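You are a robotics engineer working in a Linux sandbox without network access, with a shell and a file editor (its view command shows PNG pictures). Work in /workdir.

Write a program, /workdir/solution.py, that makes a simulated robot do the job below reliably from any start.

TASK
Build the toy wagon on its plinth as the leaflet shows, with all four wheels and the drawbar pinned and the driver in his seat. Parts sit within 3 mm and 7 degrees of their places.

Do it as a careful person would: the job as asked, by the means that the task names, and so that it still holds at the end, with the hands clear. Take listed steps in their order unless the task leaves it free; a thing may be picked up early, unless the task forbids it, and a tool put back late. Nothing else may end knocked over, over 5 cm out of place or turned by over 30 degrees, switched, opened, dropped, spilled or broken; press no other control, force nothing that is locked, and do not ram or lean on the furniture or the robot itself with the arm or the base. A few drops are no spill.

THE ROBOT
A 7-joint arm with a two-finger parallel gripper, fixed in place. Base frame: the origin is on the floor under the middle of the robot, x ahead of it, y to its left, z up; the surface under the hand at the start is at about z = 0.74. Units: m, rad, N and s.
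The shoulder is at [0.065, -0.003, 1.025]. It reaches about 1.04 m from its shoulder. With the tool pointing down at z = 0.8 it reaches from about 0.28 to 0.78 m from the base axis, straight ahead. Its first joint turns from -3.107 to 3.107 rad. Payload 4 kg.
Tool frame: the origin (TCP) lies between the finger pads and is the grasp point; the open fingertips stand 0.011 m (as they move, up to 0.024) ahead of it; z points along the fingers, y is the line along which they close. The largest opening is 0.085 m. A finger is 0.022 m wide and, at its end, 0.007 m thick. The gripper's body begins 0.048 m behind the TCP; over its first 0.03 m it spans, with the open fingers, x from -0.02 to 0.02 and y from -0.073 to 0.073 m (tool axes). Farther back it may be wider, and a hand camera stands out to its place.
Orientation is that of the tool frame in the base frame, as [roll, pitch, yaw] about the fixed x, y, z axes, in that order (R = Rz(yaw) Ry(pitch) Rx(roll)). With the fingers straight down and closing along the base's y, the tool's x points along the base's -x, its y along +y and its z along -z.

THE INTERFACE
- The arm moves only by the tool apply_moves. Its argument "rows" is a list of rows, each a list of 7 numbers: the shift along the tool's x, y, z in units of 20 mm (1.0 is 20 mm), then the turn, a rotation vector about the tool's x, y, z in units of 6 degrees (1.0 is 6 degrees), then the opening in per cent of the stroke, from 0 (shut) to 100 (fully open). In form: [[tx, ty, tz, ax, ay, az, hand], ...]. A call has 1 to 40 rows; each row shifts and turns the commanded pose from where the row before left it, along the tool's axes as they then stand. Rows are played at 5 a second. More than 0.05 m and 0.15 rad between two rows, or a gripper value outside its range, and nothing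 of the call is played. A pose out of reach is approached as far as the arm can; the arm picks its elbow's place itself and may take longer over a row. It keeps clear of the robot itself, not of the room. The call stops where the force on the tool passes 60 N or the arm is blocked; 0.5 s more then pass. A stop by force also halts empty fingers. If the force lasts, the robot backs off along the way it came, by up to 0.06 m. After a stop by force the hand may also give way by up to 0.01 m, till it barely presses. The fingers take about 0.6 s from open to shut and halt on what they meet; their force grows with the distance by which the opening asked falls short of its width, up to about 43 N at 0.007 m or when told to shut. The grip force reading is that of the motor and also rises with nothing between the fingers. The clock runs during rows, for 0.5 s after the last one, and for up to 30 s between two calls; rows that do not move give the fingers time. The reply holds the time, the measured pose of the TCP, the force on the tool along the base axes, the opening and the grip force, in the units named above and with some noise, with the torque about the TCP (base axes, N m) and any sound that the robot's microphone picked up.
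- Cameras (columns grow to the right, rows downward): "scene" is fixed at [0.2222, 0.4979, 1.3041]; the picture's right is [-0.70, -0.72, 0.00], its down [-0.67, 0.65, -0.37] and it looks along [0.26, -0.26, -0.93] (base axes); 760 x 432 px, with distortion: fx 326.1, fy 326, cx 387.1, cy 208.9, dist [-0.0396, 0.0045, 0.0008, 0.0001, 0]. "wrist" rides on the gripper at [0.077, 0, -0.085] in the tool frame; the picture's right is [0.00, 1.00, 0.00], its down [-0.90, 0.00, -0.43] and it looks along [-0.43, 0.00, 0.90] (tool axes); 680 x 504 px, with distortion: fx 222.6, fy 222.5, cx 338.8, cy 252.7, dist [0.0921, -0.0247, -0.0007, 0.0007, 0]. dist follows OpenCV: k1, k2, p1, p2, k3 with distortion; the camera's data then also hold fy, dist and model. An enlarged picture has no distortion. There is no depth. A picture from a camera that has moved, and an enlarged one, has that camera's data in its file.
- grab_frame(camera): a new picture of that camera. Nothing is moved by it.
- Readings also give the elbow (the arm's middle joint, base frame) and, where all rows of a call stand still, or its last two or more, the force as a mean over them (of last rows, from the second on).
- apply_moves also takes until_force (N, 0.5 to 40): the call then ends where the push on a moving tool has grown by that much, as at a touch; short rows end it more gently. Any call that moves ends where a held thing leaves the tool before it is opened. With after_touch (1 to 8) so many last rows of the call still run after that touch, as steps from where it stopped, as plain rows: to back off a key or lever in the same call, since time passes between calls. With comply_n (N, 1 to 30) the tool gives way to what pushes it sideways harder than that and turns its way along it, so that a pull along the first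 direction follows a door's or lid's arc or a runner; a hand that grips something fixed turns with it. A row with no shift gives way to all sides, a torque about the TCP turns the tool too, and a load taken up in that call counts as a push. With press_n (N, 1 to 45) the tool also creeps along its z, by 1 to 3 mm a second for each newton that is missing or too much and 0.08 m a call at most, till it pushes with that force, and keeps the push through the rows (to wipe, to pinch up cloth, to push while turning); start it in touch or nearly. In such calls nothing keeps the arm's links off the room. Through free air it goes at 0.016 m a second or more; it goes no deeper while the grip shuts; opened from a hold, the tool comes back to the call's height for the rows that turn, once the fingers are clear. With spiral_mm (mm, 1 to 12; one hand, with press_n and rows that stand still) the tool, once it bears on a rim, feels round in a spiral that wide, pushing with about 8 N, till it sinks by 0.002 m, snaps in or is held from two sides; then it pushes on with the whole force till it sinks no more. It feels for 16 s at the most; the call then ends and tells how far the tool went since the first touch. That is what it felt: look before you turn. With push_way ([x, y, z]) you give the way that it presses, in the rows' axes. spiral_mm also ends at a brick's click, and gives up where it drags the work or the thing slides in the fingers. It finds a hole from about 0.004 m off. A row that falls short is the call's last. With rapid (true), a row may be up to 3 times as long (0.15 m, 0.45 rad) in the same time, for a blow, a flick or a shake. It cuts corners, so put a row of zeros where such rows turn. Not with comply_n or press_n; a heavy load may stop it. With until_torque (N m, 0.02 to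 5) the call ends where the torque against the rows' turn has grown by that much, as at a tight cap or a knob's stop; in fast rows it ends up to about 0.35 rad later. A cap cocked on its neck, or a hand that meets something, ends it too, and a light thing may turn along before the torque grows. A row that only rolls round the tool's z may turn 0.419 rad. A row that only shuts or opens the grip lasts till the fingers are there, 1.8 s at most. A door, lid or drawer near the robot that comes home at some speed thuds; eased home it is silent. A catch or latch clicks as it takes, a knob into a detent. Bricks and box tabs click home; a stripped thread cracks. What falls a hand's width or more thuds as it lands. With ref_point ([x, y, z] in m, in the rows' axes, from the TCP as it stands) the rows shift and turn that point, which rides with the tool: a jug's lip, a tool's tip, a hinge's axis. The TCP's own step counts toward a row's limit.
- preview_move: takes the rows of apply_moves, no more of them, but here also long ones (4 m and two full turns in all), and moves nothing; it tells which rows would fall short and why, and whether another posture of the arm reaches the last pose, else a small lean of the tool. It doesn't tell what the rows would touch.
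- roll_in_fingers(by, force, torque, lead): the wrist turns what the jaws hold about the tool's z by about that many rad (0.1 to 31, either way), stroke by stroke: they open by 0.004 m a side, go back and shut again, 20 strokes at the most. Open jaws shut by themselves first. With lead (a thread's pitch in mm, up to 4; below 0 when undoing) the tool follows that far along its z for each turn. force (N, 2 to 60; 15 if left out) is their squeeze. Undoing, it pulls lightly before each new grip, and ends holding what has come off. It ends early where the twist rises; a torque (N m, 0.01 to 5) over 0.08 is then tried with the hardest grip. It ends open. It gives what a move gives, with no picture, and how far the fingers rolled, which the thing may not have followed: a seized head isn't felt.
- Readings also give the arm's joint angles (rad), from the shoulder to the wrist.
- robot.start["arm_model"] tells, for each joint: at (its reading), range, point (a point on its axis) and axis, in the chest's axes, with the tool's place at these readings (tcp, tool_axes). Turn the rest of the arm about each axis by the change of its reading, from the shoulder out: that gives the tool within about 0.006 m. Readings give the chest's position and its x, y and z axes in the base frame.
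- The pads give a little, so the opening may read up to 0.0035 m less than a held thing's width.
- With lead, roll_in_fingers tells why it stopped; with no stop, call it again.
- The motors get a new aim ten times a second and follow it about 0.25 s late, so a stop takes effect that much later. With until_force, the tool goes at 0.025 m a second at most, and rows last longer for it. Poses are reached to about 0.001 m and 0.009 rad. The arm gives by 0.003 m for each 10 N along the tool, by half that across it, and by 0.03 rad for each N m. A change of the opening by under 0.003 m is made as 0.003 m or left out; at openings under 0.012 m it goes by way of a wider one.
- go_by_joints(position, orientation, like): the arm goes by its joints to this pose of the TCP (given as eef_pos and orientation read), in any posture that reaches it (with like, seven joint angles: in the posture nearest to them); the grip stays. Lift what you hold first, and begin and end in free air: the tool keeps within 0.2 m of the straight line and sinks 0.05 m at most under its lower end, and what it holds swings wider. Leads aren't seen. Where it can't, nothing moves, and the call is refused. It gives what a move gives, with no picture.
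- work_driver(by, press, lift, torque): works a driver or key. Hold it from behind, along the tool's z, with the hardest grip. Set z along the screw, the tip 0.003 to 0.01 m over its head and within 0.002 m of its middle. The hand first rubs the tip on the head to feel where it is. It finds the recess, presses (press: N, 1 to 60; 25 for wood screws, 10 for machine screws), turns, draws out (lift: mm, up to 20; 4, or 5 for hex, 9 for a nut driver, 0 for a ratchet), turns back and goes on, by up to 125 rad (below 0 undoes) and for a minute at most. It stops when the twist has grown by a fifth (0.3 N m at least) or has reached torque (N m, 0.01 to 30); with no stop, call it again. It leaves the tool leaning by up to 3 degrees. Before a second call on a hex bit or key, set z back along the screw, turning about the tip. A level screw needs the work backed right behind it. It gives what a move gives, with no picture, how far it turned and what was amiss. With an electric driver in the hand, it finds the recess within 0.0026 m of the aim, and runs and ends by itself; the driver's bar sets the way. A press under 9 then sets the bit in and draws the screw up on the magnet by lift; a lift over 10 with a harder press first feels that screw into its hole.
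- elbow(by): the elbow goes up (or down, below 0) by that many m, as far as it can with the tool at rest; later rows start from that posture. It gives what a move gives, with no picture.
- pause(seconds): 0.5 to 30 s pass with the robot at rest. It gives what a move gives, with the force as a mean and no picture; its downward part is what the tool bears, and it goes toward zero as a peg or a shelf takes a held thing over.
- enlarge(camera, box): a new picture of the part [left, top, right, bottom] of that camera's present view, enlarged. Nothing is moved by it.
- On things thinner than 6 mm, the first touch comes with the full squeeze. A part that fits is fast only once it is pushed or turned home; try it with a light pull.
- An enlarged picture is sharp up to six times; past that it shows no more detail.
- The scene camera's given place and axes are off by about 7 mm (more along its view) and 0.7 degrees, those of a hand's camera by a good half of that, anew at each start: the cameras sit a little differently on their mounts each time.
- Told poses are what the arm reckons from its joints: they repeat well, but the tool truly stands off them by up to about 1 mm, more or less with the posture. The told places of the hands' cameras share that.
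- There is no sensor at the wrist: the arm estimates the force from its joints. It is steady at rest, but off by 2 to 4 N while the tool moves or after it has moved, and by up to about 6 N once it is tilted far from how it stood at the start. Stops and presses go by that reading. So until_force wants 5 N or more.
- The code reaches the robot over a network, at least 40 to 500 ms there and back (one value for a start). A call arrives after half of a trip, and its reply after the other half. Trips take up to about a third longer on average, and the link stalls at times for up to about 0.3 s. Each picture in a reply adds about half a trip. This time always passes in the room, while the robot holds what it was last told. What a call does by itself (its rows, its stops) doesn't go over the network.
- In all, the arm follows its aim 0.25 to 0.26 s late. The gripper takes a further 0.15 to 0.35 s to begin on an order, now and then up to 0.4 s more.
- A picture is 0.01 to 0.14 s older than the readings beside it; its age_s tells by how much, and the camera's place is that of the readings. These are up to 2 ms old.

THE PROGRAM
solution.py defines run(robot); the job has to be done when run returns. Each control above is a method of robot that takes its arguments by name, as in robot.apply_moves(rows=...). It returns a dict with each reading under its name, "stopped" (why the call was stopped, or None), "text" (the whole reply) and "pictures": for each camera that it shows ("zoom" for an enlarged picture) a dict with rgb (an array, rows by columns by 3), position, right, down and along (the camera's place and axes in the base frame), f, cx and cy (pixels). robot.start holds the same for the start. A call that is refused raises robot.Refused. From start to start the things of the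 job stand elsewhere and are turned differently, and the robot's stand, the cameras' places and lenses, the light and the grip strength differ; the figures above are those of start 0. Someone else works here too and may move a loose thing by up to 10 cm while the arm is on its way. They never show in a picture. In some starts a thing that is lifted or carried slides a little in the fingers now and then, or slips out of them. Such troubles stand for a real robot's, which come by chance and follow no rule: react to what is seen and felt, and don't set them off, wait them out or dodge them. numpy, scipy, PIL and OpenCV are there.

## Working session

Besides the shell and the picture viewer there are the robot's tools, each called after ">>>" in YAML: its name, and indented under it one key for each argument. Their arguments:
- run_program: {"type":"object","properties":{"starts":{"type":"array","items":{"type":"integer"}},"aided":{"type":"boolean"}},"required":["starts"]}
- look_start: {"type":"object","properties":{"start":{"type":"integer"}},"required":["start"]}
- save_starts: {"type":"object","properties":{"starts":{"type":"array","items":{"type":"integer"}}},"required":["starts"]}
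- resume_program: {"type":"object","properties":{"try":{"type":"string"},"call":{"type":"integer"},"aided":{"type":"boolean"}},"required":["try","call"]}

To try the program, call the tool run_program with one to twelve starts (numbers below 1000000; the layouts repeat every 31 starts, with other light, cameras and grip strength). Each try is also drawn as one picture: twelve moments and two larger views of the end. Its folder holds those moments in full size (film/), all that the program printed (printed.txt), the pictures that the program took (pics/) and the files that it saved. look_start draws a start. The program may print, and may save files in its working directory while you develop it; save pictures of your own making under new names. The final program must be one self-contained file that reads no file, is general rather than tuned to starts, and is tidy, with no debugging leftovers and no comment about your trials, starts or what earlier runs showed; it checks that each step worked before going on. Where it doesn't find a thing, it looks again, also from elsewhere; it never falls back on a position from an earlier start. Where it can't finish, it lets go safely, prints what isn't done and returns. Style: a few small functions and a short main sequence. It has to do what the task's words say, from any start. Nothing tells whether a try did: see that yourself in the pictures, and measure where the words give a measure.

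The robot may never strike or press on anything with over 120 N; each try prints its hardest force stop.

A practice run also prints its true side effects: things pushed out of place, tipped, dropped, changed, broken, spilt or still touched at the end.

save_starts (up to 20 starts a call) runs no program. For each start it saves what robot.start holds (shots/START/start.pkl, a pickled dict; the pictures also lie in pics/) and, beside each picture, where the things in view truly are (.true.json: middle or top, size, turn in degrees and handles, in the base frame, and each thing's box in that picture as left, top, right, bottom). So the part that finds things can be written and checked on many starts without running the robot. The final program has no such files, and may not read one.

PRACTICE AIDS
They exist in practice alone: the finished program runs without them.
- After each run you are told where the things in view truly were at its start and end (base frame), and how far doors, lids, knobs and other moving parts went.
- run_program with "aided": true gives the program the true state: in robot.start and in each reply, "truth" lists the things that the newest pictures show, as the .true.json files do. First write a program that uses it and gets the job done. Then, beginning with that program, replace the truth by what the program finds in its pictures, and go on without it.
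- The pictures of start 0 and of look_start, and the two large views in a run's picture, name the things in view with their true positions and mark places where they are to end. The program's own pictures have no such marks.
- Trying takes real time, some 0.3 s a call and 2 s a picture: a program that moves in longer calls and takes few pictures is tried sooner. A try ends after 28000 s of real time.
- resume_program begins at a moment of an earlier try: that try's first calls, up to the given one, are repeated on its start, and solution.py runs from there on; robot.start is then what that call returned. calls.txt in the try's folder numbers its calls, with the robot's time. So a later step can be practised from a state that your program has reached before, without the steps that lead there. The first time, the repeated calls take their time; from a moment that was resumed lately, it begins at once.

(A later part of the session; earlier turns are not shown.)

```bash
cd /workdir && wc -l src/*.py && cat src/60_plan.py
```

```text
   104 src/10_geometry.py
   174 src/20_shapes.py
   199 src/25_kit.py
   230 src/30_vision.py
   162 src/40_arm.py
    68 src/45_wagon.py
   310 src/50_bench.py
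   249 src/60_plan.py
   478 src/70_work.py
     2 src/dev_drop.py
     6 src/dev_late.py
    79 src/dev_log.py
    15 src/dev_push.py
    19 src/dev_survey.py
     2 src/dev_x.py
  2097 total
# ---------------------------------------------------------------- choosing grips

BACK = 50.0  # how far along its own axis the open hand stands off a part before and after a grip
TRANSFER = 9.0  # what it costs to take a part up once more, against the costs of awkward poses and narrow gaps


class Station:
    """A pose where a part is taken or left, with the tool's pose and its cost for every grip and symmetric turn."""

    def __init__(self, arm, kind, pose, out, slot=None, part=None, cost=0.0):
        if kind.is_round:
            level = pose[2, :3] if abs(pose[2, 2]) < 0.97 else pose[0, :3]
            pose = pose @ frame(turn=Z * heading(level))
        self.kind, self.pose, self.out, self.slot, self.part, self.is_checked = kind, pose, out, slot, part, False
        self.tools = pose @ kind.same[:, None] @ kind.grips
        passed = self.tools, shifted(self.tools, out + 45 * Z), shifted(self.tools @ frame(Z * -BACK), 25 * Z)
        self.costs = cost + np.mean([arm.strain(tools) for tools in passed], axis=0)
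        if slot and slot.is_tight:
            self.costs[:, 1::2] = self.costs[:, kind.grips[:, 2, 2] > -np.cos(15.5 * DEG)] = np.inf

    def check(self, bench, mover):
        """Adds the cost of coming near things. Loose parts that are in the way at a slot can be cleared first.
        Gives the least cost."""
        things = bench.others(self.part or mover)
        loose = [thing for thing in things if self.slot and not self.part and bench.is_loose(thing)]
        things, is_tight = [thing for thing in things if thing not in loose], self.slot and self.slot.is_tight
        play = 0 if is_tight else LEAST_PLAY if self.part else PLAY
        for width, shift in product(np.unique(self.kind.widths), (0 * Z, self.out, self.out + 20 * Z)):
            chosen = (self.kind.widths == width) & np.isfinite(self.costs)
            balls, tools = hand_balls(width + play), shifted(self.tools[chosen], shift)
            gaps = clearance(balls, tools, things, 5)
            gaps[clearance(balls, tools, bench.floors[1:], 1) < (0.3 if self.part else 0.7)] = 0
            crowded = clearance(balls, tools, loose, 3) < 3
            self.costs[chosen] += np.where(gaps > 0.5, (5 - gaps) ** 2 / 5 + TRANSFER * crowded, np.inf)
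        if is_tight:
            self.costs = np.mean([np.roll(self.costs, twist, axis=0) for twist in (-1, 0, 1)], axis=0)
        self.is_checked = True
        return (self.costs + self.kind.costs).min()

    def grip_costs(self):
        return self.costs.min(axis=0) + (not self.is_checked)

    def tool(self, grip):
        return self.tools[self.costs[:, grip].argmin(), grip]


def way_out(bench, part):
    """The shortest slide after which a loose part can be lifted, or None if it is boxed in."""
    things = bench.others(part)
    least = min(2, clearance(part.shape.balls, part.pose, things)[0] - 0.5)
    for slide in [0 * X] + [length * way for length in range(10, 110, 10) for way in ring(12)]:
        path = [slide * share + 2 * Z for share in (0.25, 0.5, 0.75)] + [slide + rise * Z for rise in range(2, 80, 6)]
        if clearance(part.shape.balls, [shifted(part.pose, step) for step in path], things, 3).min() >= least:
            return slide + 2 * Z
    return None


def free_spots(bench, mover, count=3):
    """Points of the board, off the wagon's sides and front, with most room around them."""
    points = np.array([(x, y, BOARD + 5) for x in range(-180, 70, 10) for y in range(-390, 400, 10) if abs(y) > 80])
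    room = np.min([thing.distance(points) for thing in bench.others(mover)], axis=0)
    room = np.minimum(room, norm(np.maximum(np.abs(points[:, :2]) - (100, 135), 0)))
    room = np.minimum(room, np.minimum(points[:, 0] - BOARD_X[0], BOARD_X[1] - points[:, 0]) + 10)
    room -= np.abs(points[:, 1]) / 25
    for _ in range(count):
        best = points[room.argmax()]
        room[norm(points - best) < 150] = -np.inf
        yield best - 5 * Z


def source(arm, bench, part):
    slot = bench.slot_of(part)
    out = slot.way * (slot.depth + 4 - slot.offset(part)[0]) if slot else way_out(bench, part)
    return Station(arm, part.kind, part.pose, 2 * Z if out is None else out, slot, part, 30 * (out is None))


def goal(arm, slot):
    return Station(arm, slot.kind, shifted(slot.pose, slot.way * slot.drop), slot.way * (slot.depth + 4), slot)


def spots(arm, bench, kind, mover):
    """Stations on the free board, where a part stays clear of everything and of the edges."""
    for spot, up, yaw in product(free_spots(bench, mover), kind.ups[:kind.steady], range(0, 360, 30)):
        laid = Part(kind, kind.lying(up, yaw * DEG, spot))
        is_on_board = bench.floors[1].distance(laid.corners * (1, 1, 0) + BENCH * Z).max() < 0
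        if (yaw == 0 or up[0] or not kind.is_round) and is_on_board:
            gap = clearance(laid.shape.balls, laid.pose, bench.others(mover), 20)[0]
            if gap > 6 and not any(blocks(laid, slot) for slot in bench.open_places()):
                yield Station(arm, kind, laid.pose, 2 * Z, cost=(20 - gap) / 4)


def blocks(part, slot):
    """Whether a loose part lies in the way of what goes into the slot."""
    if norm(part.middle - slot.pose[:3, 3]) > 220:
        return False
    path = [shifted(slot.pose, slot.way * out) for out in np.linspace(0, slot.depth + 12, 8)]
    return clearance(slot.kind.shape.balls, path, [part], 4).min() < 4


def is_hemmed_in(arm, bench, part, slot):
    """Whether a loose part would be hard to grip beside what goes into the slot, and can still be got away."""
    seated = Part(slot.kind, slot.pose)
    if clearance(part.shape.balls, part.pose, [seated], 45)[0] >= 45:
        return False
    bench.parts.append(seated)
    cost = source(arm, bench, part).check(bench, part)
    bench.parts.remove(seated)
    return cost > 10 and bool(plan_aside(arm, bench, part) or next(shoves(arm, bench, part), None))


def next_transfer(bench, sources, stops, goals):
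    """The first transfer of the cheapest way from a source to a goal: where from, by which grip and where to.
    Each stop pairs a station where the part can be left with that where it is taken up again."""
    mover = sources[0].part if len(sources) == 1 else None
    extra = sources[0].kind.costs + TRANSFER
    puts, takes = goals + [stop[0] for stop in stops], [stop[1] for stop in stops] + sources
    ways = norm(np.array([[(put.pose - take.pose)[:3, 3] for put in puts] for take in takes])) / 150
    while True:
        put_costs, take_costs = (np.array([station.grip_costs() for station in group]) for group in (puts, takes))
        remaining = np.full(len(takes), np.inf)
        for _ in range(5):
            onward = put_costs + np.r_[np.zeros(len(goals)), remaining[:len(stops)]][:, None]
            totals = (take_costs + extra)[:, None] + ways[..., None] + onward
            remaining = totals.min(axis=(1, 2))
        take, route = len(stops) + remaining[len(stops):].argmin(), []
        if not np.isfinite(remaining[take]):
            return None
        while take >= 0 and len(route) < 5:
            put, grip = np.unravel_index(totals[take].argmin(), onward.shape)
            route.append((takes[take], grip, puts[put]))
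            take = put - len(goals)
        unchecked = {station for transfer in route for station in transfer[::2] if not station.is_checked}
        if not unchecked:
            if DEBUG: print('  route', round(remaining[len(stops):].min(), 1), [(a.pose[:3, 3].round().tolist(), int(g), b.pose[:3, 3].round().tolist()) for a, g, b in route])
            return route[0]
        for station in unchecked:
            station.check(bench, mover)


def plan_for(arm, bench, parts, slot):
    """The next transfer that brings one of the parts nearer to the slot, or None."""
    sources = [source(arm, bench, part) for part in parts]
    stops = [(station, station) for station in spots(arm, bench, slot.kind, parts[0] if len(parts) == 1 else None)]
    stops += [(goal(arm, holder), Station(arm, slot.kind, holder.pose, holder.way * holder.depth, holder))
              for holder in bench.holders if holder.kind is slot.kind and not bench.part_in(holder)]
    return next_transfer(bench, sources, stops, [goal(arm, slot)])


def plan_aside(arm, bench, part):
    """The transfer that takes a part out of the way, or None."""
    goals = list(spots(arm, bench, part.kind, part))
    goals += [goal(arm, holder) for holder in bench.holders if holder.kind is part.kind and not bench.part_in(holder)]
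    return next_transfer(bench, [source(arm, bench, part)], [], goals) if goals else None


def plan_release(arm, bench, part, hand):
    """The tool's pose that has a held part, however it hangs, as low on a free spot as it gets."""
    options = []
    for spot, spin, lean in product(free_spots(bench, None), range(0, 360, 30), range(-45, 46, 15)):
        tool = upright(spin * DEG) @ frame(turn=Y * lean * DEG)
        laid = Thing(part.shape, tool @ inv(arm.tool) @ part.pose)
        foot = min(laid.corners[:, 2].min(), lowest(hand, tool) - 1)
        tool = shifted(tool, spot - np.r_[laid.middle[:2], foot])
        cost = arm.strain(shifted(tool, 60 * Z)) + (laid.middle[2] - foot) / 2 - clearance(hand, tool, bench.others())
        options.append((cost[0], tool))
    return min(options, key=lambda option: option[0])[1]


def helpful_shifts(arm, bench, part, floor, ways):
    """The shifts along the level ways that bring a loose part to where it is easier to grip, the best first."""
    things = bench.others(part) + [bench.floors[1]] * (floor is bench.floors[2])
    lengths, options = np.arange(0, 95, 5), []
    for way in ways:
        poses = [shifted(part.pose, length * way) for length in lengths]
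        gaps = clearance(part.shape.balls, poses, things, 30)
        under = (part.centre + np.outer(lengths, way)) * (1, 1, 0) + floor.middle[2] * Z
        margins = -floor.distance(under)
        count = np.minimum.accumulate((gaps > min(gaps[0] - 1, 3)) & (margins > min(margins[0] - 1, 25))).sum()
        costs = np.maximum(norm((under - arm.shoulder)[:, :2]) - 620, 0) / 6 + lengths / 10 - (gaps + margins) / 4
        stations = [Station(arm, part.kind, pose, 2 * Z, part=part) for pose in poses[:count:2]]
        costs = costs[:count:2] + [min(station.check(bench, part), 40) for station in stations]
        if costs.min() < costs[0] - 1:
            options.append((costs.min(), lengths[2 * costs.argmin()] * way))
    return [shift for _, shift in sorted(options, key=lambda option: option[0])]


def tips_on(point, spin, lean):
    """The tool's pose that has the lowest part of the shut fingertips at a point."""
    tool = frame(turn=lean) @ upright(spin)
    corners = moved(tool, CORNERS * (PAD_HALF_WIDTH, 7, 0) + Z * fingertip(0))
    return shifted(tool, point - corners[corners[:, 2] < corners[:, 2].min() + 0.5].mean(axis=0))


def rolls(arm, bench, part, floor):
    """Strokes that roll a lying round part under the fingertips; it goes half as far as they do."""
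    solids = sorted(part.shape.solids, key=lambda solid: -solid[1].prod())
    radius, side = solids[0][1][0], unit(np.cross(Z, part.pose[:3, 2]))
    tops = [(part.pose @ pose)[:3, 3] + radius * Z for pose, half, _ in solids if half[0] == radius]
    for shift in helpful_shifts(arm, bench, part, floor, (side, -side)):
        way = unit(shift)
        for top, lead, lean, flip in product(tops, (8, 2, -3), (0, 15, -15, 30, -30, 45, -45), (0, np.pi)):
            start = tips_on(top - lead * way, heading(way) + flip, way * lean * DEG)
            yield start, way * 2 * min(lead + 8, norm(shift)), 3.5


def topples(bench, part):
    """Strokes that tip a rail over from its edge, or the seat from its end."""
    height = np.ptp(part.corners[:, 2])
    for side, along, spin, lean in product((-1, 1), (0, 0.25, -0.25), range(0, 360, 90), (0, 25, -25)):
        way, aside = side * part.pose[:3, 2], along * np.ptp(part.shape.corners[:, 0]) * part.pose[:3, 0]
        back = 16 - ((part.corners - part.middle) @ way).min()
        if clearance(part.shape.balls, shifted(part.pose, height * way), bench.others(part))[0] > 0:
            start = part.middle + aside + height / 4 * Z - back * way
            yield tips_on(start, heading(way) + spin * DEG, way * lean * DEG), (back + height / 2 - 8) * way, 0.0


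def pushes(arm, bench, part, floor, ways):
    """Strokes that push a part along one of the ways, aimed at its centre of mass."""
    leans = [0 * Z] + [way * angle * DEG for angle in (20, 35, 50) for way in ring(12)]
    foot = np.r_[part.centre[:2], floor.pose[2, 3] + 2.5]
    tools = np.array([tips_on(foot, spin * DEG, lean) for lean, spin in product(leans, range(0, 360, 45))])
    tools = tools[lowest(hand_balls(0), tools) > foot[2] - 1]
    for shift in helpful_shifts(arm, bench, part, floor, ways):
        way = unit(shift)
        costs = arm.strain(shifted(tools, 60 * Z - 30 * way)) + 4 * np.abs(way @ tools[:, :3, :2]).min(axis=1)
        for tool in tools[np.argsort(costs)[:np.sum(costs < 12)]]:
            backs = np.array([shifted(tool, -way * back) for back in range(110, 0, -2)])
            yield backs[np.argmax(clearance(hand_balls(0), backs, [part], 4) < 4) - 1], shift + 5 * way, 0.0


def shoves(arm, bench, part):
    """The ways to move a loose part that can't be gripped with the shut fingers: where they start, their stroke and
    by how much they press down. A part that can roll is not pushed sideways, for it may jam and shoot off."""
    floor = min(bench.floors, key=lambda floor: abs(floor.pose[2, 3] - part.corners[:, 2].min()))
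    balls, things = hand_balls(0), bench.others(part) + bench.floors[1:]
    axis, is_lying = unit(part.pose[:3, 2] * (1, 1, 0)), abs(part.pose[2, 2]) < 0.5
    if is_lying and part.kind.is_round:
        strokes = chain(rolls(arm, bench, part, floor), pushes(arm, bench, part, floor, (axis, -axis)))
    else:
        strokes = chain(topples(bench, part) if abs(part.pose[2, 1]) > 0.9 else (),
                        pushes(arm, bench, part, floor, moved(frame(turn=Z * 7.5 * DEG), ring(24))))
    for start, stroke, press in strokes:
        path = np.array([shifted(start, stroke * share) for share in np.linspace(0, 1, 9)])
        rises = np.array([shifted(path, rise * Z) for rise in (0, 15, 30, 50)])
        if clearance(balls, rises[:, 0], things, 2).min() > 1 and clearance(balls, rises[1:, 0], [part], 3).min() > 2:
            is_free = (clearance(balls, rises, things, 2).reshape(4, -1) > 1) & (arm.strain(rises) < 12)
            share = (np.minimum.accumulate(is_free.all(axis=0)).sum() - 1) / 8
            if share == 1 or share * norm(stroke) > 14:
                yield start, stroke * share, press
```

```bash
cd /workdir && cat src/25_kit.py
```

```text
# ---------------------------------------------------------------- the kit

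# The wagon's frame has its origin in the middle of the deck's top, x toward the tail and z up.
BENCH_HEIGHT = 740.0
BOARD, BENCH, AXLE = -63.0, -75.0, -28.0
BOARD_X, BOARD_Y = (-230, 110), (-440, 440)
AXLE_ENDS = list(product((62, -62), (1, -1)))
HITCH_HOLE = (-88, 0)
SEAT_HOLES = [(-52, 18), (-52, -18)]
STAKE_HOLES = list(product((82, -8), (28, -28)))
DECK_HOLES = np.array([HITCH_HOLE, *SEAT_HOLES, *STAKE_HOLES], float)


def chassis_shape():
    shape = Shape(step=2.5).box((-100, 100), (-40, 40), (-16, 0), WOOD).box((-100, -74), (-20, 20), (-35, -16), WOOD)
    for (x, y), radius in zip(DECK_HOLES, (2.8, 4.3, 4.3, 5.3, 5.3, 5.3, 5.3)):
        shape.hole((x, y, 0), radius, WOOD)
    for x in (-62, 62):
        shape.box((x - 12, x + 12), (-48, 48), (-40, -16), WOOD)
    for x, side in AXLE_ENDS:
        shape.turned([(47, 6), (86.5, 6), (88, 4.5)], WOOD, frame((x, 0, AXLE), X * -side * np.pi / 2))
        out = ring(20)
        rim = out * 2.65 + np.outer(np.sqrt(36 - (2.65 * out[:, 0]) ** 2), Z) + (x, side * 77.5, AXLE)
        shape.add_edges(rim, unit(np.roll(rim, 1, axis=0) - np.roll(rim, -1, axis=0)), Z, -out, WOOD, RIM)
    return shape


def block_shape(half_x, half_y, height, holes=(), radius=0):
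    shape = Shape(step=2.5).box((-half_x, half_x), (-half_y, half_y), (-height, 0))
    for x, y in holes:
        shape.hole((x, y, 0), radius)
    return shape


class Kind:
    """A sort of part: its shape, the turns that leave it the same, the ways it can lie and the ways to grip it."""

    def __init__(self, name, count, colour, shape, ups, odd_ups=(), flips=(), is_round=False):
        self.name, self.count, self.colour, self.shape, self.is_round = name, count, colour, shape, is_round
        self.flips = np.array([frame(), *(frame(turn=axis * np.pi) for axis in flips)])
        spins = [frame(turn=Z * angle * DEG) for angle in range(0, 360, 15 if is_round else 360)]
        self.same = np.array([flip @ spin for flip in self.flips for spin in spins])
        self.ups, self.steady = unit(np.array([*ups, *odd_ups], float)), len(ups)
        self.grips, self.widths, self.costs = np.zeros((0, 4, 4)), np.zeros(0), np.zeros(0)

    def grip(self, points, width, closing, toward, reach, leans, cost=0.0):
        """Adds grips about the points. The tool leans off toward by the leans (degrees, either way) about the
        closing line, and the foremost corner of the pads gets by reach beyond the point."""
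        for point, lean, flip in product(points, sorted({*leans, *(-np.array(leans))}), (1, -1)):
            sin, cos = abs(np.sin(lean * DEG)), np.cos(lean * DEG)
            tool = axes_frame(closing * flip, moved(frame(turn=closing * lean * DEG), toward), point)
            inset = min(PAD_HALF_WIDTH, reach / 2 / max(sin, 1e-6))
            aside = (PAD_HALF_WIDTH - inset) * np.sign(tool[:3, 0] @ toward)
            tool = tool @ frame((-aside, 0, (reach - inset * sin) / cos - fingertip(width)))
            self.grips = np.append(self.grips, [tool], axis=0)
            self.widths, self.costs = np.append(self.widths, width), np.append(self.costs, cost)
        return self

    def lying(self, up, yaw, at):
        """Its pose when it rests with that direction up and its middle over a point of a level surface."""
        pose = frame(turn=Z * yaw) @ frame(turn=turn_between(up, Z))
        middle = moved(pose, self.shape.middle)
        return shifted(pose, at - np.r_[middle[:2], moved(pose, self.shape.corners)[:, 2].min()])

    def aligned(self, target, pose):
        """Of the poses that are as good as the target, the one that is turned least from pose."""
        options = target @ self.flips
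        if self.is_round:
            options = [frame(target[:3, 3], turn_between(pose[:3, 2], option[:3, 2])) @ shifted(pose, -pose[:3, 3])
                       for option in options]
        return min(options, key=lambda option: angle_between(option, pose))


def pin_kind():
    shape = Shape(1.0).turned([(0, 1.3), (3, 2.5), (26, 2.5), (26, 4), (33, 4), (33, 6.5), (34, 7), (43.5, 7),
                               (45, 6.2), (46, 4.2)], BROWN)
    kind = Kind("linchpin", 5, BROWN, shape, [X], [Z, -Z, (1, 0, 0.145), (1, 0, -0.4), (1, 0, -1)], is_round=True)
    kind.grip([(-6.5, 0, 38.5)], 14, Y, -Z, 4.0, (0,), 0.5)
    kind.grip([(-7.3, 0, 39)], 14, Y, -Z, 5.0, (15,), 4)
    kind.grip([(0, 0, 38.5)], 14, Y, -X, 5.5, (0, 15, 30, 38, 45, 52, 60))
    kind.grip([(0, 0, 32), (0, 0, 45)], 14, Y, -X, 5.5, (0,), 1)
    kind.grip([(0, 0, 38.5)], 14, Y, -Z, 5.5, (0, 16, 24))
    kind.grip([(0, 0, 38.5)], 14, Y, -X, 3.5, (0, 20, 32, 45), 6)
    kind.grip([(0, 0, 49)], 14, Y, -X, 3.5, (0,), 6)
    kind.grip([(0, 0, 19.5)], 8, Y, -X, 4.0, (0, 8), 4)
    kind.grip([(0, 0, 12.5)], 5, Y, -X, 4.5, (0, 8, 20, 45), 4)
    kind.grip([(0, 0, 2)], 5, Y, -X, 4.5, (0,), 7)
    kind.grip([(0, 0, 12.5), (0, 0, 4)], 5, Y, -X, 3.0, (0, 8, 20, 32), 11)
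    kind.grip([(0, y, 23) for y in (-7, 0, 7)], 46, Z, -X, 3.5, (0,), 12)
    return kind.grip([(0, 0, 12)], 5, Y, Z, 8.0, (0, 20), 4)


def wheel_kind():
    shape = Shape(2.0).turned([(-12, 10), (-11, 11), (-6, 11), (-6, 27.5), (-4.5, 29), (4.5, 29), (6, 27.5), (6, 11),
                               (11, 11), (12, 10)], RED)
    kind = Kind("wheel", 4, RED, shape, [Z], [X, (0.33, 0, 0.94)], [X], is_round=True)
    kind.grip([(0, 0, 0)], 58, Y, -X, 12.0, (0, 8, 16))
    return kind.grip([(0, 0, 0)], 58, Y, -Z, 9.0, (0, 20, 35, 45, 55), 1)


def stake_kind():
    shape = Shape().turned([(0, 3.5), (1.5, 5), (12, 5), (12, 7.5), (18, 7.5), (19.5, 6.3), (24, 7.5), (44, 7.5),
                            (48.5, 6.3), (50, 7.5), (56, 7.5), (56, 5), (66.5, 5), (68, 3.5)], WOOD)
    kind = Kind("stake", 4, WOOD, shape, [X], is_round=True)
    kind.grip([(0, 0, 46)], 15, Y, -Z, 12.0, (0, 10, 20, 30))
    kind.grip([(0, 0, 36)], 15, Y, -X, 6.0, (0, 20, 35, 45, 55), 1)
    kind.grip([(0, 0, 18), (0, 0, 50)], 15, Y, -X, 5.0, (0, 20, 35, 45, 55), 3)
    kind.grip([(0, 0, 9), (0, 0, 59)], 15, Y, -X, 4.5, (0,), 4)
    kind.grip([(0, y, 34) for y in (-8, -5, 5, 8)], 68, Z, -X, 3.5, (0,), 5)
    return kind.grip([(0, 0, -2), (0, 0, 70)], 10, Y, -X, 4.5, (0, 10), 6)


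def driver_kind():
    shape = Shape().turned([(0, 8.5), (1.5, 10), (27, 10), (30, 8), (32, 5.5)], YELLOW)
    shape.turned([(32, 5.5), (33.5, 7.6), (36, 9), (40, 9), (44, 7.5)], WOOD)
    shape.turned([(44, 12), (46, 12), (46, 8), (52, 7.1), (53, 6)], GREY)
    kind = Kind("driver", 1, YELLOW, shape, [Z, (1, 0, 0.047)], is_round=True)
    kind.grip([(0, 0, 45)], 24, Y, -Z, 9.0, (0, 10, 20, 30), 1)
    kind.grip([(0, 0, 20)], 20, Y, -X, 7.0, (0, 20, 35, 45, 55))
    kind.grip([(0, 0, 8)], 20, Y, -X, 5.0, (0, 20, 35, 45), 5)
    kind.grip([(0, y, 26.5) for y in (-7, 0, 7)], 53, Z, -X, 5.0, (0,), 6)
    return kind.grip([(0, 0, 45), (0, 0, 50)], 24, Y, -X, 7.0, (0, 20, 35, 45), 6)


def rail_kind():
    shape = Shape(2.5).box((-61, 61), (-10, 10), (-5.1, 5.1), BLUE)
    for x, side in product((-45, 45), (1, -1)):
        shape.hole((x, 0, 5.1 * side), 5.5, BLUE, Z * side)
    kind = Kind("side rail", 2, BLUE, shape, [Z], [Y], [X, Y, Z])
    for x, cost in ((0, 0), (22, 1.5), (48, 5)):
        kind.grip([(x, 0, 0)], 20, Y, -Z, 4.0, (0, 10, 20, 30, 40), cost)
    return kind.grip([(64, 0, 0)], 20, Y, -Z, 4.0, (0,), 12)


def drawbar_kind():
    shape = Shape(2.0).box((-80, 10.6), (-8, 8), (-5, 5), BLUE).box((10.6, 14), (-6.9, 6.9), (-3.6, 3.6), BLUE)
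    shape.box((-92, -80), (-21.5, 21.5), (-5, 5), BLUE).box((-90, -82), (-24, 24), (-3.3, 3.3), BLUE).joined()
    shape.hole(Z * 5, 3.3, BLUE).hole(Z * -5, 3.3, BLUE, -Z)
    kind = Kind("drawbar", 1, BLUE, shape, [Z], flips=[X])
    kind.grip([(-50, 0, 0)], 16, Y, -Z, 3.5, (0, 10, 20, 30, 40))
    kind.grip([(-86, 0, 0)], 48, Y, -Z, 3.5, (0, 15, 30), 4)
    return kind.grip([(-5, 0, 0)], 16, Y, -Z, 3.5, (0, 15, 30, 40), 4)


def seat_kind():
    shape = Shape().box((-15, 15), (-28, 28), (0, 18), BLUE).box((11.5, 15), (-28, 28), (18, 32), BLUE)
    shape.joined().hole((-1, 0, 18), 10.6, BLUE)
    for y in (-18, 18):
        shape.turned([(-10, 2.8), (-8.8, 4), (0, 4)], WOOD, frame(Y * y))
    kind = Kind("seat", 1, BLUE, shape, [-X, X, (-0.63, 0, 0.77), (0.63, 0, 0.77)], [Z, (0.47, 0, -0.88), Y, -Y])
    kind.grip([(0, 0, 9)], 56, Y, -Z, 6.5, (0, 10, 20, 30, 40))
    kind.grip([(0, y, 9) for y in (-16, 0, 16)], 30, X, -Z, 4.0, (0, 15, 30), 2)
    kind.grip([(0, y, 10) for y in (-19, 19)], 30, X, -Z, 5.0, (38, 45, 52), 4)
    for x, z, _ in ring(20):
        kind.grip([(0, 0, 11 - 2 * z)], 56, Y, np.array([x, 0, z]), 3.5, (0,), 2)
    return kind


CHASSIS = chassis_shape()
PIN, WHEEL, STAKE, DRIVER = pin_kind(), wheel_kind(), stake_kind(), driver_kind()
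RAIL, DRAWBAR, SEAT = rail_kind(), drawbar_kind(), seat_kind()
KINDS = (WHEEL, STAKE, RAIL, DRAWBAR, SEAT, DRIVER, PIN)


class Part(Thing):
    def __init__(self, kind, pose):
        super().__init__(kind.shape, pose)
        self.kind, self.score, self.is_close = kind, 1.0, False

    @property
    def centre(self):
        """About where its centre of mass is."""
        poses, halves, _ = zip(*self.shape.solids)
        return moved(self.pose, np.average(np.array(poses)[:, :3, 3], axis=0, weights=np.prod(halves, axis=1)))


class Slot:
    """Where a part sits in a host. out is the shift that just frees it; it may be let go by drop short of its seat.
    Into a tight slot, a part has to be twisted."""

    def __init__(self, kind, host, local, out, drop=0.0, is_tight=False):
        self.kind, self.host, self.local, self.drop, self.is_tight = kind, host, local, drop, is_tight
        self.way, self.depth = unit(out), norm(out)

    @property
    def pose(self):
        return self.host.pose @ self.local

    def offset(self, part):
        """How far a part is out along the slot, how far aside of it, and by how much it is turned."""
        shift = part.pose[:3, 3] - self.pose[:3, 3]
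        turn = angle_between(self.kind.aligned(self.pose, part.pose), part.pose)
        return shift @ self.way, norm(np.cross(shift, self.way)), turn

    def holds(self, part):
        if part.kind is not self.kind or norm(part.pose[:3, 3] - self.pose[:3, 3]) > self.depth + 4:
            return False
        out, aside, turn = self.offset(part)
        return -5 < out < self.depth and aside < 4 and turn < (28 if self.kind is STAKE else 15) * DEG
```

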